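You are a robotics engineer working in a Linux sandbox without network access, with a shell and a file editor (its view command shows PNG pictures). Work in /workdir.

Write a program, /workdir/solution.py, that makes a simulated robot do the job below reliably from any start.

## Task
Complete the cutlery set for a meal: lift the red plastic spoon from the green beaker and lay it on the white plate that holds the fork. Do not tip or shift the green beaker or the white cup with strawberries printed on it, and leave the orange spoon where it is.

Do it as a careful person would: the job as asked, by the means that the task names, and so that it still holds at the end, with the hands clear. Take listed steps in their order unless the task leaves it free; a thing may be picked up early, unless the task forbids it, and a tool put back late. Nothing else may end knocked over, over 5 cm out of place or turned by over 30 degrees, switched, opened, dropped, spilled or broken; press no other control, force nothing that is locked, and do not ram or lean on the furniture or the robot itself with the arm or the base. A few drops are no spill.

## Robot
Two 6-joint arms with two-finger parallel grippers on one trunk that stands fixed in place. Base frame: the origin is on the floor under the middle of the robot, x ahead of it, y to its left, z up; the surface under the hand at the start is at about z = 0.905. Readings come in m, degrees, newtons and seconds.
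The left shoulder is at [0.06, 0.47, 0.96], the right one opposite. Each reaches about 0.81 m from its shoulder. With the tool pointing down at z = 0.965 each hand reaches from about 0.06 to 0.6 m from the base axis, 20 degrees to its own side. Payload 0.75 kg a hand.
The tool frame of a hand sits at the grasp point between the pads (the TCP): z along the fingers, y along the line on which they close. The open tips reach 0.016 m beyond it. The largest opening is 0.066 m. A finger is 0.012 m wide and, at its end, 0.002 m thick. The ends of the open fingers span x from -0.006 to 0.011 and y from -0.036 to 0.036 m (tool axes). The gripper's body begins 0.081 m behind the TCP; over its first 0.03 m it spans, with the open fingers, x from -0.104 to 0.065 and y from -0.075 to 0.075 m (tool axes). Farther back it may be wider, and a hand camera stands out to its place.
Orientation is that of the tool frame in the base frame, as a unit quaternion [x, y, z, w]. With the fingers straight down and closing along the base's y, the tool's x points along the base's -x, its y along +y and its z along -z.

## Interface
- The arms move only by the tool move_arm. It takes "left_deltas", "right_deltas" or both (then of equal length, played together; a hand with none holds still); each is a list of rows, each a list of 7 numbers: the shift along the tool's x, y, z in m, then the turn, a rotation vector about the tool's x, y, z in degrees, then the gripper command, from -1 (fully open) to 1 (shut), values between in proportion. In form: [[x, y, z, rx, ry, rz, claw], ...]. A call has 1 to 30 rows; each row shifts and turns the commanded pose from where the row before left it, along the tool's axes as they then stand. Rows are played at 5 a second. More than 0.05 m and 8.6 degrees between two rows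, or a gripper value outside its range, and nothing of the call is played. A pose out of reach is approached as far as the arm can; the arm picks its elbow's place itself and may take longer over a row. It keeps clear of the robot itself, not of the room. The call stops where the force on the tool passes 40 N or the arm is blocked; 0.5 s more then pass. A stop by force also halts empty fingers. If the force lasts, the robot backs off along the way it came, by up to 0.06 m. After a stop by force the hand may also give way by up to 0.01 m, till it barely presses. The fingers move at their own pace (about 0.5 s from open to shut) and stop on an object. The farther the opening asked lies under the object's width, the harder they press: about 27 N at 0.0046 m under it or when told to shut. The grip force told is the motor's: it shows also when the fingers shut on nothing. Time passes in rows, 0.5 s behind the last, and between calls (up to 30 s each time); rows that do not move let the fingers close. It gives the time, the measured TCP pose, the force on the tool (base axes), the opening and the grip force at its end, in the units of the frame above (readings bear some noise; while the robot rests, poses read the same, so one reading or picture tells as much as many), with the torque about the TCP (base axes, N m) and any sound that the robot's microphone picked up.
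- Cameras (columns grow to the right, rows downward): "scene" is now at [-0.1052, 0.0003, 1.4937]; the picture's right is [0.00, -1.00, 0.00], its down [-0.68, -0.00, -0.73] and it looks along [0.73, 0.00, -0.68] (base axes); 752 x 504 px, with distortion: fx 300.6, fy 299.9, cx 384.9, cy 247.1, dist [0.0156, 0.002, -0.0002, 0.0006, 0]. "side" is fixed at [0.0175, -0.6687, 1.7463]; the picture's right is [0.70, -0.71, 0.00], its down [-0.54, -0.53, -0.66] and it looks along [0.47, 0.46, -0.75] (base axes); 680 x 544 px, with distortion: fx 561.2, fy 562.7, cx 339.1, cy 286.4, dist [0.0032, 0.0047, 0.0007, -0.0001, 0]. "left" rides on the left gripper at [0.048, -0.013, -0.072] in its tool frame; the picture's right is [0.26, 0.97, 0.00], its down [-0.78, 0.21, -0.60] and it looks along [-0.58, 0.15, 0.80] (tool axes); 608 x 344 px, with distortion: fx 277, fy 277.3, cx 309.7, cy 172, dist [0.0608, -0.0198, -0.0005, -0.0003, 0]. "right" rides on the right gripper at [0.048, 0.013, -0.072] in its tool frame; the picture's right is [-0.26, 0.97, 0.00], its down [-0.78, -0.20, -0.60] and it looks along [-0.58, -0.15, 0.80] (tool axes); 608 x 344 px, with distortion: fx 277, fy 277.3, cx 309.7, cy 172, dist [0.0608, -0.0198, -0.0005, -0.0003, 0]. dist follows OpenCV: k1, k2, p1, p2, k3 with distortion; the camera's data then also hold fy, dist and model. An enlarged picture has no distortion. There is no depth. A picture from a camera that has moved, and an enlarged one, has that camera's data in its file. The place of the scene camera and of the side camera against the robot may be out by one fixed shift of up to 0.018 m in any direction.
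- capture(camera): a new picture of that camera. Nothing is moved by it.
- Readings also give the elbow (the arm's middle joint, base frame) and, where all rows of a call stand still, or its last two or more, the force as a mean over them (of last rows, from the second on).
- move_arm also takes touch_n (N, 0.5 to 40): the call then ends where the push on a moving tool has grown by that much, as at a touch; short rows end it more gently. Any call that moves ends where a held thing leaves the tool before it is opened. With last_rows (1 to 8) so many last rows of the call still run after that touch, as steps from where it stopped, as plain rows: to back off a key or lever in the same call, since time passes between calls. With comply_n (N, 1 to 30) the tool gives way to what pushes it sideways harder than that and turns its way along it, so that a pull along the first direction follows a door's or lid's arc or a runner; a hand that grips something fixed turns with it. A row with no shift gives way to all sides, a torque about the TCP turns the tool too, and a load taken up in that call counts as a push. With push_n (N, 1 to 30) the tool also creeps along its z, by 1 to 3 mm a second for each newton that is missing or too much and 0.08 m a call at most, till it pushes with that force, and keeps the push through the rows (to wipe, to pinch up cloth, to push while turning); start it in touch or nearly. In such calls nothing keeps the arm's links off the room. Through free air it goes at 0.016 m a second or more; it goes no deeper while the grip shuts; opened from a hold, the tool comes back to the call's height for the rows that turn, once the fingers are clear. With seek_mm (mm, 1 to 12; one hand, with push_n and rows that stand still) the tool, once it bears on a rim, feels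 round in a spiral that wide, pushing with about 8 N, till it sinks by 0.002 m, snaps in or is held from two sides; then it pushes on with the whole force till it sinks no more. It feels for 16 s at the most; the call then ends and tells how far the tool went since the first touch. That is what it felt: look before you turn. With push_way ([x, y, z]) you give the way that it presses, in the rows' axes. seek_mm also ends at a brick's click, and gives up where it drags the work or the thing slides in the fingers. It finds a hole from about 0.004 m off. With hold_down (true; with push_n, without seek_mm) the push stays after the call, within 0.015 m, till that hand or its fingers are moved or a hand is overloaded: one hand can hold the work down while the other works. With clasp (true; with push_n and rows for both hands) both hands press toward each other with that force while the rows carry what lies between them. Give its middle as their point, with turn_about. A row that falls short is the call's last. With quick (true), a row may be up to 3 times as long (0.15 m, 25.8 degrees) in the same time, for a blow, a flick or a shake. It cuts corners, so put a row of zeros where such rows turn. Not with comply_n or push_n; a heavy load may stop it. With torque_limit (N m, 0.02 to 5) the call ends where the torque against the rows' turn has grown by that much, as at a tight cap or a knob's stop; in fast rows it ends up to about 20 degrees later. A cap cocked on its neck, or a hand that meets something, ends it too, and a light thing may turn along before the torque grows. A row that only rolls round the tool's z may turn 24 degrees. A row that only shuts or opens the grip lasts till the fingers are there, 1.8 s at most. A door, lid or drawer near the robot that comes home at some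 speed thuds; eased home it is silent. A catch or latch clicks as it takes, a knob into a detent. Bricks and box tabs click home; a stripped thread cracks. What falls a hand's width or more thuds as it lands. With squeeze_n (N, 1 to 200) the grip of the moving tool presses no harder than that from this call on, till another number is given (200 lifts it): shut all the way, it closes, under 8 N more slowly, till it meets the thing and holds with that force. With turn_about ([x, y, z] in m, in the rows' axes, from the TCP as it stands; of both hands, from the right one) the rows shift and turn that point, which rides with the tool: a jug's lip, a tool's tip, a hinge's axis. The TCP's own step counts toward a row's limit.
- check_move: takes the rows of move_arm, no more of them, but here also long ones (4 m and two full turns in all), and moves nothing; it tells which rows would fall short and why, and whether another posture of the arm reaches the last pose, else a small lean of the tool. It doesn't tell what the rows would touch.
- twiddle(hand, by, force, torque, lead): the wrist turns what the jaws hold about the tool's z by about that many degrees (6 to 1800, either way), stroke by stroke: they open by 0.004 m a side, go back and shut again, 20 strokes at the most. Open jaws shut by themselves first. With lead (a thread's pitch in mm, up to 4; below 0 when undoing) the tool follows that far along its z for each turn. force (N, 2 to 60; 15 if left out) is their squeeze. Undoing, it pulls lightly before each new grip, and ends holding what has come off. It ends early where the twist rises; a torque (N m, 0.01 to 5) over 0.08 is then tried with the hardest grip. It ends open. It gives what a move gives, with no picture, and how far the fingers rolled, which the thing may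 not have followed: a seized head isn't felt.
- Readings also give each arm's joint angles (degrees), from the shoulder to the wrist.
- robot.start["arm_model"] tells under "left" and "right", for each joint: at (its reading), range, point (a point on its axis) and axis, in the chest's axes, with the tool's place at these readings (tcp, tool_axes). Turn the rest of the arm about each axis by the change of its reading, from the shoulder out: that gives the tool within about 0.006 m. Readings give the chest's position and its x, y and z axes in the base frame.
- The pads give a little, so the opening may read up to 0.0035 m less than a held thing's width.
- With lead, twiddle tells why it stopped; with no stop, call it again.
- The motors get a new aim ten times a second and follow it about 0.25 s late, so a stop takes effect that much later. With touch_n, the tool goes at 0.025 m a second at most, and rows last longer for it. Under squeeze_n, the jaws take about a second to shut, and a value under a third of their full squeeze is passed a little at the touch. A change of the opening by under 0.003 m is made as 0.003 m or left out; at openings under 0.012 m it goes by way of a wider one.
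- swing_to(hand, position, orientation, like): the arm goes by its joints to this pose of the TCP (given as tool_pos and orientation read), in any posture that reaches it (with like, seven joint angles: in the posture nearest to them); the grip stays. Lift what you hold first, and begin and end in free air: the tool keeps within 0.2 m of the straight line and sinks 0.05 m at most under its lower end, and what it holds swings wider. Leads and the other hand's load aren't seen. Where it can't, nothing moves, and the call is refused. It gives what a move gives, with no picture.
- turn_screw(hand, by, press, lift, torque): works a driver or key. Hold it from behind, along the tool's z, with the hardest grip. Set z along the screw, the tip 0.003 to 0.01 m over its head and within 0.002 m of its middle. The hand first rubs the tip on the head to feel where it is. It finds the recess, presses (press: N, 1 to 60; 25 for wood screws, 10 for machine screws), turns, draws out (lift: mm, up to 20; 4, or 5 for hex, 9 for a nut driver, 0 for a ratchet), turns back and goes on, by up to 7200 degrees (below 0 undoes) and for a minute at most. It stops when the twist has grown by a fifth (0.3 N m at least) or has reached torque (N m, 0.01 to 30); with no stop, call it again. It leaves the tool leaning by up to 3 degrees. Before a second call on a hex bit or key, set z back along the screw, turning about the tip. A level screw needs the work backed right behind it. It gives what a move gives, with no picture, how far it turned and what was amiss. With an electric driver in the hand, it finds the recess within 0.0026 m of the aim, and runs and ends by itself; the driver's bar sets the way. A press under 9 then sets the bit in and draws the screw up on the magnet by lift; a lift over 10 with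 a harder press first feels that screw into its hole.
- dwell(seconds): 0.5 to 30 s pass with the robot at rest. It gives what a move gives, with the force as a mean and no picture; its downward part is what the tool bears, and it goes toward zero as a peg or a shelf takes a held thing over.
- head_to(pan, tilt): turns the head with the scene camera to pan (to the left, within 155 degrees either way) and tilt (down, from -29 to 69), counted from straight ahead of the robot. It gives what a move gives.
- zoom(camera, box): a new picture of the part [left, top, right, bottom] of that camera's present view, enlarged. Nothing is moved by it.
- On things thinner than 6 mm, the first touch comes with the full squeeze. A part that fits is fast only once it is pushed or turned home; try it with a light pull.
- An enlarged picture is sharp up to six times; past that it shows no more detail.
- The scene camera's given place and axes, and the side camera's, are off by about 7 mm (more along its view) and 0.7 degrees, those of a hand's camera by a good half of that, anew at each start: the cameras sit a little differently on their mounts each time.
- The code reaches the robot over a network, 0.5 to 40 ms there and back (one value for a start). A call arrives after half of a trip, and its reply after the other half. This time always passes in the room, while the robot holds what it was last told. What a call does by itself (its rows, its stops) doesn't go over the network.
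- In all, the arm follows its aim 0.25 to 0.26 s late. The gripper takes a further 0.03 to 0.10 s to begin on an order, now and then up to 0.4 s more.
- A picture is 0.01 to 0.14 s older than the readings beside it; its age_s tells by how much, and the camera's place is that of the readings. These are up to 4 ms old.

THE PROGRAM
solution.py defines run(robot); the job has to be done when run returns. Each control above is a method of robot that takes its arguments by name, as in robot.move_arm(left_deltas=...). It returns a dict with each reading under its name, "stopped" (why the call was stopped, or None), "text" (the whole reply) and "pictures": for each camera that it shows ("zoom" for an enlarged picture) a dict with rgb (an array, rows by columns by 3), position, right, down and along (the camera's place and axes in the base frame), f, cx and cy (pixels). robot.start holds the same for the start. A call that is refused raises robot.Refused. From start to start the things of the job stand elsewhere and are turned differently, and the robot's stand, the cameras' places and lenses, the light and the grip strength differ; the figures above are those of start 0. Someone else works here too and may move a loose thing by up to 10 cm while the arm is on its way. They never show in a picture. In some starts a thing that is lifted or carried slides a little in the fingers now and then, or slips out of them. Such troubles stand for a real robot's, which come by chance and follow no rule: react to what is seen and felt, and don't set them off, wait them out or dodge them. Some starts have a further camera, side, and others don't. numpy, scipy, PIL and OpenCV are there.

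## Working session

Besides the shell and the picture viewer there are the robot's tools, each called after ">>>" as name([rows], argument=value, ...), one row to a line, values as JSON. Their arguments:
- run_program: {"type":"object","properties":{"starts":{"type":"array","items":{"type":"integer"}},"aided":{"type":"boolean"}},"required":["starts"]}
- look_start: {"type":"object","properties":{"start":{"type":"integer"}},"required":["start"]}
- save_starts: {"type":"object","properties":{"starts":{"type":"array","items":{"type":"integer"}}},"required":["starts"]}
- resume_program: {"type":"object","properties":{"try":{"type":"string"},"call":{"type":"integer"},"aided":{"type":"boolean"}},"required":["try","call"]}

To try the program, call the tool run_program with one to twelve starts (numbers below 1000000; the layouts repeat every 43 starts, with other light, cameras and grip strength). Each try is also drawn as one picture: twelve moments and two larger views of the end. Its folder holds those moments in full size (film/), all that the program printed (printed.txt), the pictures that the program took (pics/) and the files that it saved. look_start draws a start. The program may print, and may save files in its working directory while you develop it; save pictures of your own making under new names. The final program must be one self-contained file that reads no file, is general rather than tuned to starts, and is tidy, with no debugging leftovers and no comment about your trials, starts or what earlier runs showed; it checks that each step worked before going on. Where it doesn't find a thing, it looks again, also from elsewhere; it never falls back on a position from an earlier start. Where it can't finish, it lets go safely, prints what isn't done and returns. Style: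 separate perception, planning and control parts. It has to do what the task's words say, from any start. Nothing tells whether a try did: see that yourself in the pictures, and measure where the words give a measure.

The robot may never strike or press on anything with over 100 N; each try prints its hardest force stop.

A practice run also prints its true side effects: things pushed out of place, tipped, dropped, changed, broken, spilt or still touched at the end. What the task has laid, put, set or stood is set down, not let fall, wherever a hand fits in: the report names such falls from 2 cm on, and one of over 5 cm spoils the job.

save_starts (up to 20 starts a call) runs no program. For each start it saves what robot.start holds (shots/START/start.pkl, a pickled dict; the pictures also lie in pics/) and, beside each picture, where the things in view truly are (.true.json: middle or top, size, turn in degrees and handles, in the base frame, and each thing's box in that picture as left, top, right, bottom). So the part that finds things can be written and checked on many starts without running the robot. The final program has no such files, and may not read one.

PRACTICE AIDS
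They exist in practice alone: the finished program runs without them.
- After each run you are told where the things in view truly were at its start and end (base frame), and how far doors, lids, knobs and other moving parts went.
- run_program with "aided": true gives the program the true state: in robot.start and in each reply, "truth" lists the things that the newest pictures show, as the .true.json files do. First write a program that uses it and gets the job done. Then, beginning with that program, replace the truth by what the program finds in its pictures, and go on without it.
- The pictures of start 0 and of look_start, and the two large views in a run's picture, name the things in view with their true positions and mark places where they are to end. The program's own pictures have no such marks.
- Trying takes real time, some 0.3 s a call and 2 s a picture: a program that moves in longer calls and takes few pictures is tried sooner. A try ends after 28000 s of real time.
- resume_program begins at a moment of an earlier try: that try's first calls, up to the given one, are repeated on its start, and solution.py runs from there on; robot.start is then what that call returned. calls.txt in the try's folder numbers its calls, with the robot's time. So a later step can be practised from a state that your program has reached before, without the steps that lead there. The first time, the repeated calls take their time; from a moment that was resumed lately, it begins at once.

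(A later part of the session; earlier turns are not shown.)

```bash
cd /workdir && cat dev/src/c_plan.py
```

```text
# ======================================================================================
# Planning
# ======================================================================================

class Kinematics:
    """One arm: heading, shoulder, elbow, forearm roll, wrist pitch and tool roll."""
    UPPER_ARM, FOREARM, FOREARM_RADIUS, HAND = (0.0595, 0.3), 0.3, 0.035, 0.1998
    RANGES = np.array([[-173, -100, 6, -173, -100, -173], [173, 69, 170, 173, 120, 173]]) * DEG
    SHOULDER_STEP = np.array([0, 1, 0, 0, 0, 0])

    def __init__(self, side):
        self.side, self.sign = side, 1 if side == 'right' else -1
        self.shoulder = np.array([0.06, -0.47 * self.sign, 0.9602])
        self.mirror = np.array([self.sign, 1, 1, self.sign, 1, self.sign])
        self.correction = np.eye(4)  # from the tool pose that is read to where the tool is seen to be

    def wrist(self, q):
        q = np.moveaxis(q, -1, 0)
        return (shift(*self.shoulder) @ turn('z', q[0]) @ turn('y', q[1])
                @ shift(self.UPPER_ARM[0], 0, self.UPPER_ARM[1]) @ turn('y', q[2]) @ shift(z=self.FOREARM))

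    def tool(self, q):
        return (self.correction @ self.wrist(q) @ turn('z', q[..., 3]) @ turn('y', q[..., 4])
                @ turn('z', q[..., 5]) @ shift(z=self.HAND))

    def forearm(self, q):
        """Points along the forearm's axis. It shifts with the hand, but does not turn with it."""
        tool = self.tool(q)
        offset = (tool - inverse(self.correction) @ tool)[..., None, :3, 3]
        return carry(self.wrist(q), np.linspace((0, 0, -self.FOREARM), (0, 0, 0), 13)) + offset

    def solve(self, tool):
        """Joint angles for tool poses; NaN where they are out of reach."""
        tool = inverse(self.correction) @ tool
        upper, offset = np.hypot(*self.UPPER_ARM), np.arctan2(*self.UPPER_ARM)
        x, y, z = np.moveaxis(tool[..., :3, 3] - self.HAND * tool[..., :3, 2] - self.shoulder, -1, 0)
        span, heading, lean = np.sqrt(x * x + y * y + z * z), np.arctan2(y, x), np.arctan2(np.hypot(x, y), z)
        with np.errstate(invalid='ignore'):
            shoulder = lean - offset - np.arccos((upper ** 2 + span ** 2 - self.FOREARM ** 2) / (2 * upper * span))
            forearm = lean + np.arccos((self.FOREARM ** 2 + span ** 2 - upper ** 2) / (2 * self.FOREARM * span))
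        m = turn('y', -forearm) @ turn('z', -heading) @ tool
        return np.stack([heading, shoulder, forearm - shoulder, np.arctan2(m[..., 1, 2], m[..., 0, 2]),
                         np.arccos(np.clip(m[..., 2, 2], -1, 1)), np.arctan2(m[..., 2, 1], -m[..., 2, 0])], -1)

    def nearest(self, tool, q):
        """The posture that a short move from q can reach and that comes closest to the pose."""
        def misses(angles):
            miss = twist_of(inverse(tool) @ self.tool(angles))
            return np.r_[miss[:3], 0.04 * miss[3:], 0.004 * (angles - q)]

        return least_squares(misses, np.clip(q, *self.RANGES), bounds=self.RANGES, gtol=1e-12).x

    def raised(self, q, height):
        """The posture with the tool that much higher, by the shoulder alone."""
        radius = np.hypot(*(self.tool(q)[:2, 3] - self.shoulder[:2]))
        return q - self.SHOULDER_STEP * height / radius

    @staticmethod
    def strain(q):
        """A cost that grows near full stretch and the wrist's limits; infinite beyond them."""
        _, shoulder, elbow, twist, pitch, roll = np.moveaxis(q / DEG, -1, 0)
        pitch_limit = np.interp(np.abs(roll), (105, 125), (116, 96))
        allowed = ((shoulder < 67) & (elbow > 22) & (elbow < 150) & (np.abs(twist) < 155)
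                   & (pitch > 8) & (pitch < pitch_limit) & (np.abs(roll) < 170))
        cost = ((excess(55 - elbow) / 16) ** 2 + (excess(25 - pitch) / 12) ** 2
                + (excess(pitch + 12 - pitch_limit) / 10) ** 2 + (excess(np.abs(roll) - 155) / 12) ** 2
                + (excess(np.abs(twist) - 125) / 20) ** 2 + (roll / 300) ** 2)
        return np.where(allowed, cost, np.inf)


def excess(value):
    return np.maximum(value, 0)


# ---- Clearance ----------------------------------------------------------------------

def corner_distance(a, b):
    return np.hypot(excess(a), excess(b)) + np.minimum(np.maximum(a, b), 0)


def rod_distance(points, ends):
    axis = ends[1] - ends[0]
    along = np.clip((points - ends[0]) @ axis / (axis @ axis), 0, 1)
    return np.linalg.norm(points - ends[0] - along[..., None] * axis, axis=-1)


def box_distance(points, boxes):
    """For each set of points, the least distance to any of the boxes."""
    return np.min([np.linalg.norm(excess(np.maximum(low - points, points - high)), axis=-1).min(-1)
                   for low, high in boxes], 0)


def vessel_gap(scene, points):
    """Room between each set of points and the beaker, the cup and the orange spoon."""
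    def radius(thing):
        return np.hypot(points[..., 0] - thing.place[0], points[..., 1] - thing.place[1])

    height, r = points[..., 2] - COUNTER_Z, radius(scene.beaker)
    mouth = np.minimum(np.hypot(excess(BEAKER_RADIUS - 0.003 - r), excess(height - BEAKER_HEIGHT)),
                       height - BEAKER_HEIGHT + 0.02)
    beaker = np.where(r < BEAKER_RADIUS, mouth, corner_distance(r - BEAKER_RADIUS, height - BEAKER_HEIGHT))
    cup = corner_distance(radius(scene.cup) - CUP_RADIUS, height - CUP_HEIGHT) - 0.01
    orange = rod_distance(points, carry(scene.cup.pose, ORANGE_SPOON)) - 0.018
    return np.minimum(beaker, np.minimum(cup, orange)).min(-1)


def hand_gap(scene, side, tools, opening):
    """Room round a gripper. Only its fingertips may come down to the counter or the plate."""
    local = points_of(hand_boxes(side, opening))
    points = carry(tools, local)
    above = points[..., 2] - scene.floor(points) - np.interp(local[:, 2], (-0.06, 0), (0.018, -0.025))
    fork = rod_distance(points, scene.fork) - 0.012
    rim = carry(inverse(tools) @ scene.beaker.pose, ring(BEAKER_RADIUS, BEAKER_HEIGHT))
    return np.min([vessel_gap(scene, points), above.min(-1), fork.min(-1),
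                   box_distance(rim, hand_boxes(side, opening))], 0)


def arm_gap(scene, kin, tools, opening):
    """Room round the gripper and the forearm at each of the tool poses."""
    forearm = vessel_gap(scene, kin.forearm(kin.solve(tools))) - kin.FOREARM_RADIUS
    return np.fmin(hand_gap(scene, kin.side, tools, opening), forearm)


def crowding(gap, least, ample):
    """A cost for little room; infinite under the least."""
    return np.where(gap < least, np.inf, 1.5 * (excess(ample - gap) / (ample - least)) ** 2)


def bulk_of(kin, q, load=None, opening=FULL_OPENING):
    """A gripper with its load (points in the tool frame) and its forearm: points and thickness."""
    local = points_of(hand_boxes(kin.side, opening))
    local = local if load is None else np.vstack([local, load])
    return (carry(kin.tool(q), local), 0.0), (kin.forearm(q), kin.FOREARM_RADIUS)


def gap_to_hand(kin, q, opening, bulk):
    boxes = hand_boxes(kin.side, opening)
    return np.min([box_distance(carry(inverse(kin.tool(q)), points), boxes) - thickness
                   for points, thickness in bulk], 0)


def free_gap(scene, kin, q, load=None):
    """Room between an arm in free air and the things on the counter."""
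    gaps = []
    for points, thickness in bulk_of(kin, q, load):
        gaps.append(points[..., 2].min(-1) - COUNTER_Z - PLATE_HEIGHT - thickness)
        if scene is not None:
            gaps.append(vessel_gap(scene, points) - thickness)
            if scene.by_beaker:
                spoon = carry(scene.spoon.pose, SPOON_AXIS[[0, -1]])
                gaps.append(rod_distance(points, spoon).min(-1) - thickness)
    return np.min(gaps, 0)


ROUTE_RANGES = np.array([[-100, -42, 22, -160, 8, -170], [100, 67, 150, 160, 112, 170]]) * DEG


def plan_route(kin, start, goal, gap_of):
    """Waypoints to the goal: up by the shoulder as far as needed, across, and down.

    Failing that, the wrist turns before or after the arm, or the way has a detour at one end.
    """
    def over(lift):
        first, last = kin.raised(start, lift), kin.raised(goal, lift)
        fold = min(goal[2], 60 * DEG) - start[2]
        if start[2] > 48 * DEG or fold < 8 * DEG:
            return [first, last]
        # The shoulder rests while a stretched arm folds: the friction of both reads as a collision.
        folded = first + fold * np.array([0, -0.6, 1, 0, 0, 0])
        return [first + kin.SHOULDER_STEP * (folded[1] - first[1] - 3 * DEG), folded, last]

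    def routes():
        yield from map(over, np.arange(0, 0.16, 0.03))
        for lift in (0, 0.05, 0.1):
            first, last = kin.raised(start, lift), kin.raised(goal, lift)
            yield [first, np.r_[first[:3], last[3:]], last]
            yield [first, np.r_[last[:3], first[3:]], last]
        yield from map(over, (0.2, 0.25))
        for detour in np.random.default_rng(0).normal(size=(60, 6)) * (8, 10, 18, 10, 15, 10) * DEG:
            yield [start + detour, kin.raised(goal, 0.06)]
            yield [kin.raised(start, 0.06), goal + detour]

    if not np.isfinite(goal).all():
        raise Setback(f'the {kin.side} hand cannot reach there')
    low, high = np.min([ROUTE_RANGES[0], start, goal], 0), np.max([ROUTE_RANGES[1], start, goal], 0)
    wanted, best, best_gap = min(0.04, gap_of(start) - 0.003, gap_of(goal) - 0.003), None, -np.inf
    for waypoints in routes():
        waypoints = [*np.clip(waypoints, low, high), goal]
        legs = zip([start] + waypoints, waypoints)
        gap = gap_of(np.vstack([np.linspace(a, b, int(np.abs(b - a).max() / (4 * DEG)) + 5)
                                for a, b in legs])).min()
        if gap >= wanted:
            return waypoints
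        if gap > best_gap:
            best, best_gap = waypoints, gap
    if best_gap < min(0.005, wanted - 0.01):
        raise Setback(f'there is no clear way for the {kin.side} arm')
    return best


# ---- Grasps -------------------------------------------------------------------------

GRASP_OPENING = 0.04
EMPTY_OPENING, FACE_OPENING = 0.0012, 0.0055  # shut jaws hold nothing, or the handle's faces, under these
# Between these two ranges the jaws would flip the spoon over, and the spoon would kick the beaker.
EDGE_ROLLS, FACE_ROLLS = [*range(-12, 13, 4)], [*range(-90, -59, 6), *range(60, 91, 6)]
PINCH = np.array([0.003, 0, 0.007])  # where the spoon is to sit, in the tool frame


@dataclass
class Grasps:
    """Ways to pinch the spoon, given in its frame; one way or an array of them."""
    x: np.ndarray      # place along the spoon
    roll: np.ndarray   # about the handle; 0 pinches its edges, 90 degrees its faces
    lean: np.ndarray   # of the hand toward the handle's end
    flip: np.ndarray   # half a turn about the fingers
    skew: np.ndarray   # of the jaws against the spoon's length

    def __getitem__(self, k):
        return Grasps(self.x[k], self.roll[k], self.lean[k], self.flip[k], self.skew[k])

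    def tool(self, back=0.0):
        """The tool in the spoon's frame, so far back along its way in."""
        height = np.where(self.x < HANDLE_X[0], 0.0065, 0.0025 * np.abs(np.sin(self.roll)))
        lean = turn('y', self.lean / 2)
        return (shift(self.x, 0, height) @ turn('z', self.skew) @ turn('x', -self.roll) @ lean @ shift(z=back)
                @ lean @ turn('x', np.pi) @ turn('z', self.flip) @ shift(*-PINCH))

    def squared(self):
        """The grasp as it ends up once the pads have turned the spoon flat against them."""
        return replace(self, roll=np.round(self.roll / (np.pi / 2)) * np.pi / 2, skew=0 * self.skew)

    def angle_to(self, grasp):
        turned = (inverse(grasp.tool()) @ self.tool())[:, :3, :3]
        return np.arccos(np.clip((np.trace(turned, axis1=1, axis2=2) - 1) / 2, -1, 1))

    def clears_spoon(self, side):
        return box_distance(carry(inverse(self.tool()), SPOON_AXIS),
                            hand_boxes(side, GRASP_OPENING)[:BODY_BOXES]) > 0.018


def seatings(grip, opening):
    """How the spoon may sit in jaws that are shut to this opening, the likeliest way first.

    The pads centre it and square it up; a thin handle may also topple between them.
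    """
    along = carry(inverse(grip), [PINCH])[0, 0]
    x, _, z = carry(grip, [(along, 0, 0)])[0]
    square = shift(x, 0, z) @ turn('y', np.arctan2(-grip[2, 0], grip[0, 0]))
    roll = np.arctan2(*(inverse(square) @ grip)[[2, 1], 1])
    rolls = sorted(np.array((90, 270) if opening < FACE_OPENING else (0, 180)) * DEG,
                   key=lambda angle: -np.cos(angle - roll))
    nearer, farther = square @ turn('x', np.array(rolls)) @ shift(-along)
    return [nearer, grip if np.cos(rolls[0] - roll) > 0.7 else farther]


def all_grasps(places, rolls, leans=range(-54, 67, 6), skews=(0,)):
    rolls, leans, skews = (np.array(angles) * DEG for angles in (rolls, leans, skews))
    return Grasps(*combos(places, rolls, leans, (0, np.pi), skews))


def grasp_costs(scene, kin, table):
    """How hard each grasp in the table is for this arm, where the spoon now lies."""
    tools, by_bowl = scene.spoon.pose @ table.tool(), table.x < HANDLE_X[0]
    cost = kin.strain(kin.solve(tools)) + (table.lean / DEG / 70) ** 2 + 0.3 * (table.x > 0.052)
    if scene.by_beaker:
        cost += (1.2 * (np.abs(table.roll) > 45 * DEG) + ((table.roll - table.squared().roll) / DEG / 21) ** 2
                 + (table.skew / DEG / 18) ** 2 + 1.2 * by_bowl)
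    else:
        # Only level jaws get both fingertips down beside something that lies flat.
        cost += (tools[:, 2, 1] / 0.08) ** 2 + (table.skew / DEG / 35) ** 2 + 1.0 * ~by_bowl
    chosen = np.argsort(cost)[:2500]
    chosen = chosen[np.isfinite(cost[chosen]) & table[chosen].clears_spoon(kin.side)]
    gap = np.full(len(cost), -1.0)
    gap[chosen] = np.min([arm_gap(scene, kin, scene.spoon.pose @ table[chosen].tool(back), GRASP_OPENING)
                          for back in (0, 0.035)], 0)
    return cost + 1.6 * crowding(gap, 0.0025, 0.016)


def onward_cost(scene, kin, grasp, spots):
    """How hard it is to get the spoon onto the plate once it is held in this way."""
    grip = inverse(grasp.tool())
    ends = all_grasps((-0.012, 0.06), (0,), leans=(-27, 0, 27))
    room = crowding(room_to_take(kin.side, grip, ends).max(), 0.008, 0.03)
    passing = (1.7 if kin.side == 'right' else 4.5) + min(room, 2.5)
    return min(passing, plan_lay(scene, kin, grip, spots, thorough=False)[0] / 2)


def plan_pick(scene, kins, tried=(), near=None):
    """The arm and the grasp with which to take the spoon from where it is, or None.

    It shuns grasps that were tried in vain and, if asked to, keeps near one.
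    """
    if scene.by_beaker:
        tables = [all_grasps((-0.012, 0.012, 0.02, 0.03, 0.04, 0.05, 0.058), EDGE_ROLLS + FACE_ROLLS),
                  all_grasps((-0.046, -0.04), (-6, 0, 6), range(-54, 67, 3), range(-24, 25, 6))]
    else:
        tables = [all_grasps((BOWL_X, -0.01, 0.01, 0.03, 0.05), (0,), skews=range(-45, 46, 9))]
    spots, options = plate_spots(scene, 20), []
    for kin, table in product(kins, tables):
        if near is not None:
            table = table[table.angle_to(near) < 25 * DEG]
        cost = grasp_costs(scene, kin, table)
        cost += sum(0.8 * (table.angle_to(grasp) < 30 * DEG) for grasp in tried)
        held, ranked = table.squared(), np.argsort(cost)
        kinds = np.c_[held.x, held.roll, held.lean, held.flip][ranked]
        options += [(cost[k], kin, table[k]) for k in ranked[np.unique(kinds, axis=0, return_index=True)[1]]]
    best, least = None, np.inf
    for cost, kin, grasp in sorted(options, key=lambda option: option[0]):
        if cost >= least:
            break
        cost += onward_cost(scene, kin, grasp.squared(), spots)
        if cost < least:
            best, least = (kin, grasp), cost
    return best


def in_sight(side, tools, points, opening):
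    """The share of the points that the hand camera sees from each tool pose."""
    def picture(p):
        p = (p * (1, 1 if side == 'right' else -1, 1) - HAND_CAMERA) @ HAND_CAMERA_AXES.T
        return p[..., :2] / np.maximum(p[..., 2:], 0.01)

    seen = picture(carry(inverse(tools), points))
    share = ramp(1.05 - np.abs(seen[..., 0]), 0, 0.4) * ramp(0.6 - np.abs(seen[..., 1]), 0, 0.2)
    for piece in map(picture, finger_pieces(opening)):
        share *= ramp(outside_by(piece[hull_of(piece)], seen), -0.04, 0.12)
    return share.mean(-1)


HAND_CAMERA = np.array([0.048, 0.013, -0.072])  # of the right hand; the left is its mirror image
HAND_CAMERA_AXES = np.array([[-0.26, 0.97, 0], [-0.78, -0.2, -0.6], [-0.58, -0.15, 0.8]])


def plan_look(kin, things, grasp, gap_of, seed):
    """A posture near that of the grasp, well clear of all, from which the things are seen."""
    spoon = things[0].pose
    backed = kin.solve(spoon @ grasp.tool(0.08))
    if not np.isfinite(backed).all():
        backed = kin.raised(kin.solve(spoon @ grasp.tool()), 0.08)
    scatter = np.array([3, 7, 14, 12, 16, 14]) * DEG
    q = backed + np.random.default_rng(seed).normal(size=(3000, 6)) * scatter
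    tools = kin.tool(q)
    sights = np.vstack([carry(spoon, SPOON_AXIS)] + [thing.points[::12] for thing in things[1:]])
    camera = carry(inverse(spoon) @ tools, [HAND_CAMERA * (1, kin.sign, 1)])[:, 0]
    distance = np.linalg.norm(camera, axis=1)
    cost = (kin.strain(q) / 3 + 0.1 * (((q - backed) / scatter) ** 2).sum(1) + 12 * distance
            - 7 * in_sight(kin.side, tools, sights, FULL_OPENING)
            - 3 * np.minimum(np.abs(camera[:, 2]) / distance, 0.6))
    chosen = np.argsort(cost)[:500]
    cost = cost[chosen] + crowding(gap_of(q[chosen]), 0.035, 0.06)
    return q[chosen[cost.argmin()]] if np.isfinite(cost.min()) else kin.raised(backed, 0.05)


# ---- Laying down and handing over ---------------------------------------------------

def plate_spots(scene, step=10):
    """Poses of the spoon on the plate and clear of the fork, with a cost for each."""
    x, y, yaw = combos(np.arange(-0.03, 0.031, 0.015), np.arange(-0.06, 0.061, 0.015), np.arange(0, 360, step) * DEG)
    poses = scene.plate.pose @ shift(x, y) @ turn('z', yaw)
    axis = carry(poses, SPOON_AXIS)
    edge = PLATE_RADIUS - np.linalg.norm(axis - scene.plate.place, axis=-1).max(-1)
    fork = np.abs(carry(inverse(scene.plate.pose), axis)[..., 1] - scene.fork_y).min(-1)
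    cost = (crowding(edge, 0.025, 0.05) + crowding(fork, 0.035, 0.06) + 0.8 * np.abs(np.sin(yaw))
            + (np.hypot(x, y) / 0.04) ** 2)
    return poses[np.isfinite(cost)], cost[np.isfinite(cost)]


def counter_spots(scene):
    """Poses of the spoon on the bare counter to either side of the plate, the nearer the better."""
    x, y, yaw = combos((-0.05, 0), np.arange(-0.6, 0.21, 0.05), np.arange(0, 360, 15) * DEG)
    poses = shift(x, y) @ shift(*scene.plate.place) @ turn('z', yaw)
    axis = carry(poses, SPOON_AXIS)
    bare = (scene.floor(axis).max(-1) <= COUNTER_Z) & (vessel_gap(scene, axis) > 0.03)
    return poses[bare], 4 * np.abs(y[bare])


def plan_lay(scene, kin, grip, spots, thorough=True):
    """The cost and the tool pose at which the held spoon touches down on one of the spots."""
    poses, cost = spots
    if not len(poses):
        return np.inf, None
    tilts = ((-12, -4, 4), range(-60, 61, 15), (0, 180)) if thorough else ((-4,), (-52, 0, 52), (0,))
    k, pitch, roll, over = combos(np.arange(len(poses)), *(np.array(angles) * DEG for angles in tilts))
    tilt = turn('y', pitch) @ turn('x', roll + over)
    lowest = np.vstack([np.vstack(SPOON.pieces)[::4], carry(inverse(grip), fingertips(0.012))])
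    height = -carry(tilt, lowest)[..., 2].min(-1)
    tools = shift(z=scene.floor(poses[k, :3, 3]) - COUNTER_Z + height) @ poses[k] @ tilt @ inverse(grip)
    cost = (cost[k] + kin.strain(kin.solve(tools)) + crowding(0.022 - height, 0, 0.01)
            + (roll / DEG / 42) ** 2 + ((pitch / DEG + 4) / 14) ** 2 + 8 * (over > 0))
    jaws = np.abs(tools[:, 2, 1])  # the sine of the jaws' slope
    cost += 2 * jaws ** 2 + np.where(jaws > 0.72, np.inf, 0)
    chosen = np.argsort(cost)[:600 if thorough else 40]
    cost = cost[chosen] + crowding(arm_gap(scene, kin, tools[chosen], 0.03), 0.005, 0.02)
    return cost.min(), tools[chosen[cost.argmin()]]


def room_to_take(giving_side, grip, table):
    """Room between the giving hand and the other, as that comes in for each of the grasps."""
    points = points_of(hand_boxes(OTHER_SIDE[giving_side], GRASP_OPENING))
    return np.min([box_distance(carry(grip @ table.tool(back), points), hand_boxes(giving_side, 0.012))
                   for back in (0, 0.035)], 0)


def taking_grasps(giver, grip, taker):
    """The best grasps by the edges and by the faces for the taking hand, each with a cost."""
    for rolls, count in (((-10, -5, 0, 5, 10), 50), ((-100, -90, -80, 80, 90, 100), 30)):
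        table = all_grasps(np.arange(-0.012, 0.061, 0.008), rolls, range(-45, 46, 9))
        table = table[table.clears_spoon(taker.side)]
        cost = (crowding(room_to_take(giver.side, grip, table), 0.008, 0.03)
                + ((table.roll - table.squared().roll) / DEG / 22) ** 2 + (table.lean / DEG / 60) ** 2
                - in_sight(taker.side, table.tool(0.03), SPOON_AXIS, GRASP_OPENING))
        yield from ((table[k], cost[k]) for k in np.argsort(cost)[:count] if np.isfinite(cost[k]))


def plan_hand_over(scene, giver, grip, taker, seed):
    """The cost, the giver's posture and the taker's grasp for passing the spoon in the air."""
    random = np.random.default_rng(seed)
    x, y, z = random.uniform((-0.08, -0.12, 0.1), (0.0, 0.16, 0.25), (16000, 3)).T
    poses = shift(scene.plate.place[0] + x, y, COUNTER_Z + z)
    poses[:, :3, :3] = Rotation.from_quat(random.normal(size=(len(x), 4))).as_matrix()
    giving, leaving = (giver.solve(poses @ inverse(grip) @ shift(z=-back)) for back in (0, 0.07))
    base = giver.strain(giving) + giver.strain(leaving) / 2 + 4 * z - 4 * x
    usable = np.argsort(base)[:1800]
    usable = usable[np.isfinite(base[usable])]
    room = free_gap(scene, giver, giving[usable], carry(grip, SPOON_AXIS))
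    poses, giving, base = poses[usable], giving[usable], base[usable] + crowding(room, 0.035, 0.06)
    spots, options = plate_spots(scene, 20), []
    for grasp, cost in taking_grasps(giver, grip, taker):
        taking = taker.solve(poses @ grasp.tool())
        total = (base + cost + taker.strain(taking) + taker.strain(taker.solve(poses @ grasp.tool(0.05))) / 2
                 + min(plan_lay(scene, taker, inverse(grasp.squared().tool()), spots, False)[0], 8))
        options += [(total[j], giving[j], taking[j], grasp) for j in np.argsort(total)[:12] if np.isfinite(total[j])]
    for cost, give, take, grasp in sorted(options, key=lambda option: option[0]):
        forearms = np.linalg.norm(giver.forearm(give)[:, None] - taker.forearm(take), axis=-1).min()
        gaps = (forearms - 2 * giver.FOREARM_RADIUS,
                gap_to_hand(giver, give, FULL_OPENING, bulk_of(taker, take)[1:]),
                gap_to_hand(taker, take, FULL_OPENING, bulk_of(giver, give)[1:]))
        if min(gaps) > 0.08 and free_gap(scene, taker, take) > 0.035:
            return cost, give, grasp
    return np.inf, None, None
```

```bash
cd /workdir && cat dev/src/d_ctl.py
```

```text
# ======================================================================================
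# Control
# ======================================================================================

GENTLE_SQUEEZE, FULL_SQUEEZE = 4, 200


class Arm:
    """Drives one soft arm by joint targets and keeps track of what it holds."""
    # How far the aim has to lead a joint whose angle is to grow, or to shrink.
    LEAD_GROWING = np.array([0.05, -0.5, 0.0, 0.0, 0.1, 0.0]) * DEG
    LEAD_SHRINKING = np.array([-0.05, -2.4, -0.7, 0.0, -0.1, 0.0]) * DEG

    def __init__(self, robot, side):
        self.robot, self.side, self.kin = robot, side, Kinematics(side)
        self.note(robot.start)
        self.aim, self.opening_aim = self.joints, FULL_OPENING
        self.grip = None  # the held spoon's pose in the tool frame
        self.rest = self.kin.solve(shift(0.27, self.kin.shoulder[1], 1.14) @ turn('y', np.pi))
        self.mount = CameraMount()
        self.mount.learn(View(robot.start['pictures'][side]), self.reading, self.opening)

    def note(self, reply):
        self.joints = np.delete(reply[f'{self.side}_joint angles'], 2) * self.kin.mirror * DEG
        self.opening = reply[f'{self.side}_opening']
        self.reading = shift(*reply[f'{self.side}_tool_pos'])
        self.reading[:3, :3] = Rotation.from_quat(reply[f'{self.side}_orientation']).as_matrix()

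    @property
    def tool(self):
        return self.kin.correction @ self.reading

    @property
    def load(self):
        return None if self.grip is None else carry(self.grip, SPOON_AXIS)

    def posture_for(self, tool):
        """The posture for a tool pose close to the present one."""
        q = self.kin.nearest(tool, self.joints)
        if np.linalg.norm((self.kin.tool(q) - tool)[:3, 3]) > 0.004:
            raise Setback(f'the {self.side} hand cannot reach there')
        return q

    # ---- Moving ---------------------------------------------------------------------

    def swing(self, q):
        """Sets the robot's own aim outright, so that it agrees with the one kept here."""
        tool = inverse(self.kin.correction) @ self.kin.tool(q)
        self.note(self.robot.swing_to(hand=self.side, position=tool[:3, 3].tolist(),
                                      orientation=Rotation.from_matrix(tool[:3, :3]).as_quat().tolist(),
                                      like=np.insert(q * self.kin.mirror / DEG, 2, 0).tolist()))
        self.aim = q

    def play(self, twists, **options):
        claw = 1 - 2 * self.opening_aim / FULL_OPENING
        rows = [[*map(float, t[:3]), *map(float, t[3:] / DEG), claw] for t in twists]
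        reply = self.robot.move_arm(**{f'{self.side}_deltas': rows}, **options)
        self.note(reply)
        return reply['stopped']

    def steps_along(self, path):
        tools = self.kin.tool(np.array(path))
        return np.array([twist_of(step) for step in inverse(tools[:-1]) @ tools[1:]])

    def follow(self, aims, stride):
        """Leads the aim through these postures; tells whether it got through unstopped."""
        path = [self.aim]
        for q in aims:
            steps = 8 * self.steps_along(np.linspace(path[-1], q, 9))
            count = max(np.linalg.norm(steps[:, :3], axis=1).max() / stride,
                        np.linalg.norm(steps[:, 3:], axis=1).max() / (8 * DEG))
            path += list(np.linspace(path[-1], q, int(count) + 2)[1:])
        for k in range(0, len(path) - 1, 30):
            stopped = self.play(self.steps_along(path[k:k + 31]))
            self.aim = path[k:k + 31][-1]
            if stopped or np.abs(self.aim - self.joints)[:3].max() > 8 * DEG:
                print(f'The {self.side} arm fell short: {stopped or "it does not follow"}')
                self.aim = self.joints
                if self.grip is not None:
                    self.check_grip()
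                return False
        return True

    def move(self, waypoints, stride=0.03):
        """Takes the joints through the waypoints, each time taking up their slack first."""
        aims, here, lead = [], self.joints, self.aim - self.joints
        for q in waypoints:
            lead = np.where(q > here + 0.06 * DEG, np.maximum(lead, self.LEAD_GROWING),
                            np.where(q < here - 0.06 * DEG, np.minimum(lead, self.LEAD_SHRINKING), lead))
            if np.abs(q - here).max() > 0.06 * DEG:
                aims += [here + lead, q + lead]
            here = q
        return self.follow(aims, stride)

    def settle(self, q, within, stride=0.012):
        """Goes a short way to the posture and corrects what the joints fall short."""
        for _ in range(5):
            miss = twist_of(inverse(self.kin.tool(q)) @ self.kin.tool(self.joints))
            if np.linalg.norm(miss[:3]) < within and np.linalg.norm(miss[3:]) < 1.2 * DEG:
                return
            self.move([q], stride)

    def travel(self, goal, gap_of):
        for _ in range(3):
            if self.move(plan_route(self.kin, self.joints, goal, gap_of)):
                return
        raise Setback(f'the {self.side} arm does not get through')

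    def slide(self, way):
        """Shifts the hand along a straight line, as well as the joints' ranges allow."""
        self.move([self.kin.nearest(shift(*(k * way)) @ self.tool, self.joints) for k in (0.3, 0.6, 1)], 0.015)

    def rise(self, height):
        goal = self.kin.raised(self.joints, height)
        for _ in range(4):
            if self.move([goal], 0.015):
                return

    def touch_down(self, expected):
        """Lowers the hand by the shoulder till it stops following, within the expected way."""
        def lag():
            return self.tool[2, 3] - self.kin.tool(self.aim)[2, 3]

        lowest = self.tool[2, 3] - expected - 0.025
        self.move([self.kin.raised(self.joints, -0.004)], 0.006)
        free_lag = lag()
        while self.kin.tool(self.aim)[2, 3] + free_lag > lowest:
            if not self.follow([self.kin.raised(self.aim, -0.004)], 0.006) or lag() - free_lag > 0.005:
                return
        raise Setback('no surface was felt where it should be')

    def ease_off(self):
        """Takes the fingertips just clear of the surface on which they bear."""
        clear = self.tool[2, 3] + 0.0008
        self.move([self.kin.raised(self.joints, 0.001)], 0.012)
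        for _ in range(8):
            if self.tool[2, 3] > clear:
                return
            self.follow([self.kin.raised(self.aim, 0.002)], 0.006)

    # ---- The gripper and its camera -------------------------------------------------

    def open_to(self, opening):
        self.opening_aim = opening
        self.play(np.zeros((3, 6)))

    def shut(self):
        """Closes the fingers slowly, so that a light thing is not flicked away."""
        self.opening_aim = 0.0
        self.play(np.zeros((8, 6)), squeeze_n=GENTLE_SQUEEZE)
        self.play(np.zeros((3, 6)), squeeze_n=FULL_SQUEEZE)

    def view(self):
        view = View(self.robot.capture(camera=self.side)['pictures'][self.side])
        if self.opening_aim >= GRASP_OPENING:
            self.mount.learn(view, self.reading, self.opening)
        return self.mount.set_right(view).moved(self.kin.correction)

    def covers(self):
        return [carry(self.tool, piece) for piece in finger_pieces(self.opening)]

    def locate_by(self, things, doubt, least_match):
        """Corrects the hand's pose, which may be off by doubt, by its view of the things."""
        sigma = spread(doubt, 280 * doubt, 280 * doubt, doubt)
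        held = [] if self.grip is None else [carry(self.tool @ self.grip, piece) for piece in SPOON.pieces]
        fit = search_outlines(self.view(), things, self.tool, sigma, 6000 * doubt + 9, self.covers() + held)
        jump = np.linalg.norm(carry(fit.correction, [things[0].place])[0] - things[0].place)
        if fit.match < least_match or jump > 4 * doubt:
            return None
        self.kin.correction = fit.correction @ self.kin.correction
        return fit

    def check_grip(self, expected=None):
        """Looks how the spoon sits in the fingers; a Setback if it is not there."""
        view, guesses = self.view(), seatings(self.grip if expected is None else expected, self.opening)
        along = np.r_[0.006, 1e-4, 1e-4, 10 * DEG, 1e-3, 1e-3]
        swivel = 10 if self.opening > 2 * HANDLE_WIDTH[1] else 2  # a round bowl may sit askew
        play = np.r_[0.004, 0.001, 0.004, np.array([swivel, 12, swivel]) * DEG]
        fit, rival = (search_outlines(view, [SPOON.at(self.tool @ guess, along)], self.tool @ shift(*PINCH),
                                      play, 40, self.covers()) for guess in guesses)
        fit = rival if rival.match > fit.match + 0.1 else fit
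        if fit.match > 0.55:
            self.grip = inverse(fit.correction @ self.tool) @ fit.things[0].pose
        elif self.opening > EMPTY_OPENING:
            self.grip = guesses[0]
        else:
            self.grip = None
            raise Setback(f'the {self.side} hand does not hold the spoon')

    def slippage(self):
        """Looks how far any part of the spoon has moved in the fingers."""
        before = SPOON.at(self.grip).points
        self.check_grip()
        return np.linalg.norm(SPOON.at(self.grip).points - before, axis=1).max()


MOST_STEPS, MOST_SETBACKS = 24, 8


class Job:
    """The steps of the task, each checked, and begun anew where it did not work."""

    def __init__(self, robot):
        self.robot = robot
        self.arms = {side: Arm(robot, side) for side in ('left', 'right')}
        self.scene = None
        self.survey_shift = np.zeros(2)  # what the hands have learnt of the fixed cameras' error
        self.laid = False
        self.setbacks = 0
        self.failed_passes = 0  # hand-overs that failed with the spoon held as it now is
        self.tried = []  # grasps that failed on the spoon where it now lies

    @property
    def holder(self):
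        return next((arm for arm in self.arms.values() if arm.grip is not None), None)

    def other(self, arm):
        return self.arms[OTHER_SIDE[arm.side]]

    def room_for(self, arm):
        """A function that gives the room round this arm in any posture."""
        other = self.other(arm)
        others_bulk = bulk_of(other.kin, other.joints, other.load, other.opening)

        def gap_of(q):
            return np.min([free_gap(self.scene, arm.kin, q, arm.load),
                           gap_to_hand(arm.kin, q, FULL_OPENING, others_bulk),
                           gap_to_hand(other.kin, other.joints, other.opening, bulk_of(arm.kin, q, arm.load))], 0)

        return gap_of

    def travel(self, arm, q):
        arm.kin.correction = np.eye(4)
        arm.travel(q, self.room_for(arm))

    def park(self, arm):
        if np.abs(arm.joints - arm.rest).max() > 5 * DEG:
            self.travel(arm, arm.rest)
            arm.swing(arm.rest)
        if arm.opening_aim < FULL_OPENING:
            arm.open_to(FULL_OPENING)

    # ---- Looking --------------------------------------------------------------------

    def picture_of(self, camera, area):
        """An enlarged view of an area of the counter."""
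        whole = View(self.robot.capture(camera=camera)['pictures'][camera])
        corners = whole.project(np.stack(combos(*np.transpose(area), (COUNTER_Z, COUNTER_Z + 0.1)), -1))
        box = np.clip([corners.min(0), corners.max(0)], 0, whole.size).astype(int)
        picture = self.robot.zoom(camera=camera, box=box.ravel().tolist())['pictures']['zoom']
        return View(picture).moved(shift(*self.survey_shift))

    def viewpoints(self):
        """Views of the counter: the usual one first, then from elsewhere."""
        self.robot.head_to(pan=0, tilt=42)
        yield self.picture_of('scene', [[0.4, -0.46], [0.82, 0.42]])
        yield self.picture_of('scene', WORK_AREA)
        if 'side' in self.robot.start['pictures']:
            yield self.picture_of('side', WORK_AREA)
        for arm in self.arms.values():
            above = shift(0.46, -0.12 * arm.kin.sign, 1.24) @ turn('z', 0.3 * arm.kin.sign) @ turn('y', 172 * DEG)
            self.travel(arm, arm.kin.solve(above))
            view = arm.view()
            self.park(arm)
            yield view

    def survey(self):
        for arm in self.arms.values():
            self.park(arm)
        scene = Scene()
        for view in self.viewpoints():
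            scene.complete_from(view)
            if not scene.missing():
                if self.scene and np.linalg.norm(scene.spoon.place - self.scene.spoon.place) > 0.04:
                    self.tried = []
                self.scene = scene
                return
        raise Setback(f'not found: {", ".join(scene.missing())}')

    # ---- Taking the spoon -----------------------------------------------------------

    @staticmethod
    def sight(arm, things, doubt, least_match):
        """Sets the hand's pose right against the spoon, which is the first of the things."""
        fit = arm.locate_by(things, doubt, least_match)
        if fit is None:
            raise Setback(f'the {arm.side} hand does not see the spoon where it should be')
        things[0] = fit.things[0].at(fit.things[0].pose, things[0].sigma / 2)

    def look_for(self, arm, grasp, things):
        self.travel(arm, plan_look(arm.kin, things, grasp, self.room_for(arm), self.setbacks))
        self.sight(arm, things, 0.015, 0.6)

    def close_on(self, arm, grasp, things):
        """Brings the open fingers round the spoon, by sight, and shuts them."""
        def approach(back, within, stride):
            arm.settle(arm.posture_for(things[0].pose @ grasp.tool(back)), within, stride)

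        arm.opening_aim = GRASP_OPENING
        approach(0.05, 0.02, 0.02)
        approach(0.035, 0.004, 0.012)
        way_out = arm.joints
        try:
            self.sight(arm, things, 0.006, 0.45)
            approach(0.016, 0.002, 0.012)
            self.sight(arm, things, 0.003, 0.35)
            tips = carry(things[0].pose @ grasp.tool(), fingertips(GRASP_OPENING))
            if (tips[:, 2] > self.scene.floor(tips) + 0.001).all():
                approach(0.002, 0.0015, 0.006)
                self.sight(arm, things, 0.002, 0.3)
                approach(0, 0.002, 0.006)
            else:
                arm.touch_down(0.008)
        except Setback:
            arm.move([way_out], 0.012)
            raise
        arm.shut()

    def choose_grasp(self):
        """A spoon that seems just out of reach may be nearer than the survey has it."""
        for _ in range(4):
            choice = plan_pick(self.scene, [arm.kin for arm in self.arms.values()], self.tried)
            if choice:
                return self.arms[choice[0].side], choice[1]
            self.scene.move(shift(-0.012))
        raise Setback('no hand can reach the red spoon safely')

    def pick(self):
        scene, surveyed = self.scene, self.scene.spoon.place
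        arm, grasp = self.choose_grasp()
        self.tried.append(grasp)
        things = [scene.spoon.at(scene.spoon.pose, spread(0.003, 2, *UNEVENNESS[scene.support])),
                  scene.beaker if scene.by_beaker else scene.plate.at(scene.plate.pose, spread(0.004, 0))]
        self.look_for(arm, grasp, things)
        scene.spoon = things[0]
        choice = plan_pick(scene, [arm.kin], near=grasp)
        if not choice:
            raise Setback(f'seen from near, the spoon is out of reach for the {arm.side} hand')
        grasp, self.laid = choice[1], False
        try:
            self.close_on(arm, grasp, things)
            if scene.support == 'bottom':
                middle = scene.beaker.place - carry(things[0].pose, SPOON_AXIS)[0]
                arm.slide(np.r_[middle[:2], BEAKER_HEIGHT])
        finally:
            arm.rise(0.08)
        reached = carry(inverse(arm.kin.correction), [scene.spoon.place])[0]
        self.survey_shift += (reached - surveyed)[:2]
        scene.move(shift(*(reached - scene.spoon.place)[:2]))
        arm.check_grip(inverse(grasp.tool()))
        scene.support, self.tried, self.failed_passes = 'hand', [], 0

    def hand_over(self, giver, posture, grasp):
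        taker = self.other(giver)
        self.travel(giver, posture)
        giver.settle(posture, 0.005)
        if giver.slippage() > 0.019:
            return
        self.failed_passes += 1
        fingers = [carry(inverse(giver.grip), piece) for piece in finger_pieces(giver.opening)]
        things = [replace(SPOON.at(giver.tool @ giver.grip), screens=fingers)]
        self.look_for(taker, grasp, things)
        self.close_on(taker, grasp, things)
        try:
            taker.check_grip(inverse(grasp.tool()))
        except Setback:
            self.withdraw(taker, inverse(grasp.tool()))
            raise
        self.failed_passes = 0
        self.withdraw(giver, giver.grip)
        self.park(giver)
        taker.check_grip()

    @staticmethod
    def withdraw(arm, grip):
        """Opens a hand and backs it off the spoon, which the other hand holds."""
        away = np.array([0, 0, -1.0]) + grip[:3, 0] * grip[2, 0] / 2
        arm.grip = None
        arm.open_to(max(0.034, arm.opening + 0.016))
        arm.slide(0.07 * arm.tool[:3, :3] @ away)

    # ---- Laying it down -------------------------------------------------------------

    def follow_plate(self):
        """Looks whether the plate has been moved, and takes its new place if so."""
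        place = self.scene.plate.place
        found = find_plate(self.picture_of('scene', [place[:2] - 0.23, place[:2] + 0.23]))
        if found is None or np.linalg.norm(found[0].place - place) < 0.012:
            return False
        self.scene.plate, self.scene.fork_y = found
        return True

    def lay(self, arm, spots_of):
        def hover():
            cost, tool = plan_lay(self.scene, arm.kin, arm.grip, spots_of(self.scene))
            if not np.isfinite(cost):
                raise Setback('the spoon cannot be laid down as it is held')
            self.travel(arm, arm.kin.raised(arm.kin.solve(tool), 0.1))
            return tool

        tool, slipped = hover(), arm.slippage() > 0.012
        if self.follow_plate() or slipped:
            tool = hover()
        by_faces = abs(arm.grip[1, 2]) > abs(arm.grip[1, 1])
        arm.locate_by([self.scene.plate], 0.015, 0.6)
        try:
            arm.settle(arm.kin.raised(arm.posture_for(tool), 0.025), 0.005)
            arm.touch_down(0.025)
            if (arm.opening < FACE_OPENING) != by_faces or arm.opening < EMPTY_OPENING:
                raise Setback('the spoon has toppled or slipped in the fingers')
        except Setback:
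            arm.rise(0.1)
            arm.check_grip()
            raise
        arm.ease_off()
        arm.grip = None
        arm.open_to(arm.opening + 0.016)
        arm.rise(0.08)

    # ---- The whole ------------------------------------------------------------------

    def bring_to_plate(self, arm):
        """Lays the spoon there, passes it to the other hand, or sets it down to take it anew."""
        other = self.other(arm)
        self.park(other)
        arm.kin.correction = np.eye(4)
        laying = plan_lay(self.scene, arm.kin, arm.grip, plate_spots(self.scene))[0]
        if laying > 3.5 and self.failed_passes < 3:
            passing, *how = plan_hand_over(self.scene, arm.kin, arm.grip, other.kin, self.setbacks)
            if passing + 1.5 < laying:
                return self.hand_over(arm, *how)
        self.lay(arm, plate_spots if np.isfinite(laying) else counter_spots)
        self.laid = np.isfinite(laying)

    def step(self):
        """Takes the next step; tells whether the job is seen to be done."""
        if self.holder:
            self.bring_to_plate(self.holder)
            return False
        self.survey()
        if self.laid and self.scene.spoon_is_on_plate:
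            return True
        self.pick()
        return False

    def attempt(self, action, *args):
        try:
            return action(*args)
        except (Setback, self.robot.Refused) as why:
            print(f'Setback: {why}')
            self.setbacks += 1

    def give_up(self):
        """Sets the spoon down, if it is held, and takes the hands away."""
        for spots_of in (plate_spots, counter_spots):
            if self.holder:
                self.attempt(self.lay, self.holder, spots_of)
        for arm in self.arms.values():
            if arm.grip is None:
                self.attempt(self.park, arm)
        print('Not done: the red spoon has not been laid on the plate.')

    def carry_out(self):
        for arm in self.arms.values():
            self.attempt(arm.swing, arm.rest)
        for _ in range(MOST_STEPS):
            if self.attempt(self.step):
                print('The red spoon lies on the plate.')
                return
            if self.setbacks > MOST_SETBACKS:
                break
        self.give_up()


def run(robot):
    Job(robot).carry_out()
```

```bash
cd /workdir && cat dev/t11.py dev/t1.py dev/dbg.py dev/drop.py dev/truth.py dev/build.py; ls runs; ls runs/018_start271 runs/018_start271/pics
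```

```text
import sys,pickle; sys.path.insert(0,'dev')
from t1 import *
start,LOG=pickle.load(open(sys.argv[1]+'/log.pkl','rb'))
for j,(n,k,r) in enumerate(LOG):
    if n!='zoom': continue
    P=r['pictures']['zoom']; v=View(P); im=np.ascontiguousarray(P['rgb'][...,::-1]); sc=Scene(); sc.complete_from(v)
    print(j,k,P['rgb'].shape,'missing',sc.missing())
    draw(im,v,[t for t in (sc.spoon,sc.beaker,sc.cup,sc.plate) if t]); cv2.imwrite(f'/tmp/z{j}.png',im)
    cv2.imwrite(f'/tmp/l{j}.png',(np.dstack([v.likeness['white'],v.likeness['green'],v.likeness['red']])*255).astype(np.uint8))
import sys,pickle,time; sys.path.insert(0,'dev')
from main import *; import truth
np.set_printoptions(suppress=True,precision=1,linewidth=200)
def ang(a): return (a+180)%360-180
def yaw(T): return np.degrees(np.arctan2(T[1,0],T[0,0]))
def draw(im,view,things,col=(0,255,255)):
    for p,n in outlines(view,things,()):
        for u in view.project(p): cv2.circle(im,(int(round(u[0])),int(round(u[1]))),1,col,-1)
if __name__=='__main__':
  for i in (1,2,5,8,14,19,20,21,24,31,38,41):
    D=pickle.load(open(f'runs/007_start{i}/log.pkl','rb')); T=truth.load(i)[1]; t=time.time()
    v=View(D['wide']['pictures']['zoom']); p,off=find_plate(v); b=find_beaker(v); c=find_cup(v); s,sup=find_spoon(v,Scene(p,off,b))
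    e=lambda th,n:(th.place[:2]-T[n]['centre'][:2])*1000
    print(i,'bk',e(b,'green beaker'),'sp',e(s,'red'),sup,round(ang(yaw(s.pose)-T['red']['yaw']+90),1),'cup',e(c,'strawberry print pot'),round(ang(yaw(c.pose)-T['strawberry print pot']['yaw']+90)),'pl',e(p,'dinner plate'),round(yaw(p.pose)),round(off,3),np.array([refine(v,x.at(x.pose,spread(.003,1))).quality[0] for x in (s,b,p)])*100,round(time.time()-t,1))
import pickle,traceback,time
np.set_printoptions(suppress=True,precision=1,linewidth=200)
LOG=[]; NOTE=open('notes.txt','w',buffering=1); STATE={'n':0,'k':0,'t':0}
def say(*a): print(f"[{STATE['n']} {STATE['t']:.0f}s]",*a,file=NOTE)
class Proxy:
    def __init__(s,r): s._r=r; s.start=r.start; s.Refused=r.Refused
    def __getattr__(s,n):
        def f(**k):
            STATE['n']+=1
            try: r=getattr(s._r,n)(**k)
            except s._r.Refused as e: say('REFUSED',n,e); raise
            STATE['t']=r.get('time_s',STATE['t']); LOG.append((n,k,r))
            if r.get('stopped'): say('STOP',n,r['stopped'])
            for line in r.get('text','').split('\n'):
                if 'sound' in line or 'heard' in line: say('SOUND',line[:200])
            if 'truth' in r: STATE['truth']=r['truth']
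            return r
        return f
_V=View.__init__
def _vi(s,p): _V(s,p); s.rgb=p['rgb']
View.__init__=_vi
_fit=search_outlines
def search_outlines(view,things,mount,ms,reach,covers=()):
    f=_fit(view,things,mount,ms,reach,covers)
    if reach>8:
        im=np.ascontiguousarray(view.rgb[...,::-1])
        for th,col in((things,(255,128,0)),([t.at(inverse(f.correction)@t.pose) for t in f.things],(0,255,255))):
            for p,n in outlines(view,th,covers):
                for u in view.project(p): cv2.circle(im,(int(round(u[0])),int(round(u[1]))),1,col,-1)
        STATE['k']+=1; cv2.imwrite(f"fit{STATE['k']:02d}.jpg",im)
        tw=twist_of(inverse(mount)@f.correction@mount)
        say(f"  fit{STATE['k']:02d} r{reach:.0f} q",np.round(np.array(f.quality)*100),f.seen,'d',tw[:3]*1000,tw[3:]/DEG)
    return f
def gs(g): return f"x{g.x*1000:.0f} roll{g.roll/DEG:.0f} lean{g.lean/DEG:.0f} flip{g.flip>1:d} skew{g.skew/DEG:.0f}"
def wrap(cls,name,show):
    old=getattr(cls,name)
    def f(s,*a,**k):
        r=None
        try: r=old(s,*a,**k); return r
        except Setback as e: say('SETBACK in',name,e); raise
        finally:
            t=show(s,a,r)
            if t: say(name,t)
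    setattr(cls,name,f)
def gripstr(s):
    if s.grip is None: return 'none'
    T=inverse(s.grip)@shift(*PINCH); y=T[:3,1]; z=T[:3,2]
    return f"pinch{T[:3,3]*1000} roll{np.degrees(np.arctan(-y[2]/y[1])):.0f} lean{np.degrees(np.arcsin(-z[0])):.0f} skew{np.degrees(np.arcsin(y[0])):.0f}"
wrap(Arm,'settle',lambda s,a,r:f"{s.side[0]} q{np.round(s.joints/DEG)} miss{(s.kin.tool(s.joints)[:3,3]-s.kin.tool(a[0])[:3,3])*1000} lag{(s.aim-s.joints)/DEG}")
wrap(Arm,'shut',lambda s,a,r:f"{s.side[0]} first {LOG[-2][2][s.side+'_opening']} {LOG[-2][2]['time_s']-[l for l in LOG[:-2] if 'time_s' in l[2]][-1][2]['time_s']:.1f}s opening {s.opening*1000:.1f} force {LOG[-1][2].get(s.side+'_finger_force')}")
wrap(Arm,'check_grip',lambda s,a,r:f"{s.side[0]} opening {s.opening*1000:.1f} {gripstr(s)}")
wrap(Arm,'ease_off',lambda s,a,r:f'z {s.reading[2,3]:.4f}')
wrap(Arm,'touch_down',lambda s,a,r:f"{s.side[0]} {r} read z {s.reading[2,3]:.4f} corrected {s.tool[:3,3]*1000}")
wrap(Job,'survey',lambda s,a,r:s.scene and f"{s.scene.support} spoon{s.scene.spoon.place*1000} beaker{s.scene.beaker.place[:2]*1000} cup{s.scene.cup.place[:2]*1000} plate{s.scene.plate.place[:2]*1000}")
_take=Job.close_on
def take(s,arm,g,*a,**k): say('TAKE',arm.side,gs(g),'cam',arm.mount.shifts[arm.mount.score.argmax()]*1000); return _take(s,arm,g,*a,**k)
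Job.close_on=take
wrap(Job,'lay',lambda s,a,r:'done')
def run(robot):
    try: Job(Proxy(robot)).carry_out()
    except Exception: traceback.print_exc(file=NOTE); print('CRASH')
    for t in STATE.get('truth',[]):
        if 'spoon' in t['name']: say('truth',t['centre'],t['tilt'])
    say('END'); pickle.dump((robot.start,LOG),open('log.pkl','wb'))
_play=Arm.play; FAULT={}
def play(s,tw,**k):
    if 'at' not in FAULT:
        rng=np.random.default_rng(int(abs(s.robot.start['left_tool_pos'][0])*1e4)); FAULT.update(at=rng.integers(2,32),rows=0)
    if s.grip is not None and np.abs(tw).max()>0.012 and FAULT['rows']>=0:
        left=FAULT['at']-FAULT['rows']
        if len(tw)>=left and left>=0:
            if left: _play(s,tw[:left])
            s.opening_aim=0.04; _play(s,np.zeros((3,6))); s.opening_aim=0; _play(s,np.zeros((3,6))); FAULT['rows']=-1
            say('DROP at',s.reading[:3,3]*1000); return 'made-up slip'
        FAULT['rows']+=len(tw)
    return _play(s,tw,**k)
Arm.play=play
import pickle,json,glob,os,sys,numpy as np
def load(i):
    s=pickle.load(open(f'/workdir/shots/{i}/start.pkl','rb'))
    T={}
    for f in glob.glob(f'/workdir/shots/{i}/pics/*.true.json'):
        for t in json.load(open(f))['things']:
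            n=t['name']
            if n=='baby spoon': n='red' if t['tilt']<30 else 'orange'
            T[n]=t
    return s,T
def ids(): return sorted(int(os.path.basename(p)) for p in glob.glob('/workdir/shots/*'))
if __name__=='__main__':
  for i in ids():
    s,T=load(i)
    sp=np.array(T['red']['centre'][:2]);bk=np.array(T['green beaker']['centre'][:2]);pl=np.array(T['dinner plate']['centre'][:2]);pot=np.array(T['strawberry print pot']['centre'][:2])
    d=sp-bk; h=np.degrees(np.arctan2(d[1],d[0])); u=d/np.linalg.norm(d)
    g=bk+u*0.07
    L=np.array([.06,.47]);R=np.array([.06,-.47])
    print(f"{i:2d} side={'side' in s['pictures']:d} bk{bk} hdl{h:6.0f} off{np.linalg.norm(d):.3f} pl{pl} pot{pot} dpot{np.linalg.norm(pot-bk):.2f} | grasp L{np.linalg.norm(g-L):.2f} R{np.linalg.norm(g-R):.2f} | plate L{np.linalg.norm(pl-L):.2f} R{np.linalg.norm(pl-R):.2f}")
import glob,sys
src=''.join(open(f).read() for f in sorted(glob.glob('/workdir/dev/src/[a-y]_*.py')))
open('/workdir/dev/main.py','w').write(src.rstrip()+'\n')
if len(sys.argv)>1:
    tail=''.join(open('/workdir/dev/'+f).read() for f in sys.argv[1:] if f!='clean')
    open('/workdir/solution.py','w').write(src.rstrip()+'\n'+('\n\n'+tail if tail else ''))
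004_start0
005_start0
005_start7
006_start0
006_start7
007_start1
007_start14
007_start19
007_start2
007_start20
007_start21
007_start24
007_start31
007_start38
007_start41
007_start5
007_start8
008_start6
008_start7
009_start19
009_start20
009_start21
009_start22
009_start5
009_start8
010_start19
010_start20
010_start22
010_start5
010_start8
011_start129
011_start137
011_start143
011_start147
011_start152
011_start153
011_start158
011_start160
011_start170
011_start20
012_start170
012_start201
012_start202
012_start203
012_start204
012_start229
013_start43
013_start46
013_start48
013_start51
013_start57
013_start62
013_start63
013_start72
013_start73
013_start84
014_start100
014_start127
014_start46
014_start53
014_start54
014_start57
014_start61
014_start77
014_start81
014_start83
014_start85
014_start89
015_start127
016_start127
017_start116
017_start124
017_start126
017_start127
017_start132
017_start49
017_start53
017_start66
017_start77
017_start91
018_start259
018_start260
018_start262
018_start265
018_start267
018_start270
018_start271
018_start273
018_start274
018_start275
018_start279
018_start280
runs/018_start271:
calls.txt
film
film.png
log.pkl
notes.txt
pics
printed.txt
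solution.py

runs/018_start271/pics:
000_left.json
000_left.png
000_right.json
000_right.png
000_scene.json
000_scene.png
000_side.json
000_side.png
004_scene.json
004_scene.png
005_zoom.json
005_zoom.png
006_scene.json
006_scene.png
007_zoom.json
007_zoom.png
008_side.json
008_side.png
009_zoom.json
009_zoom.png
```

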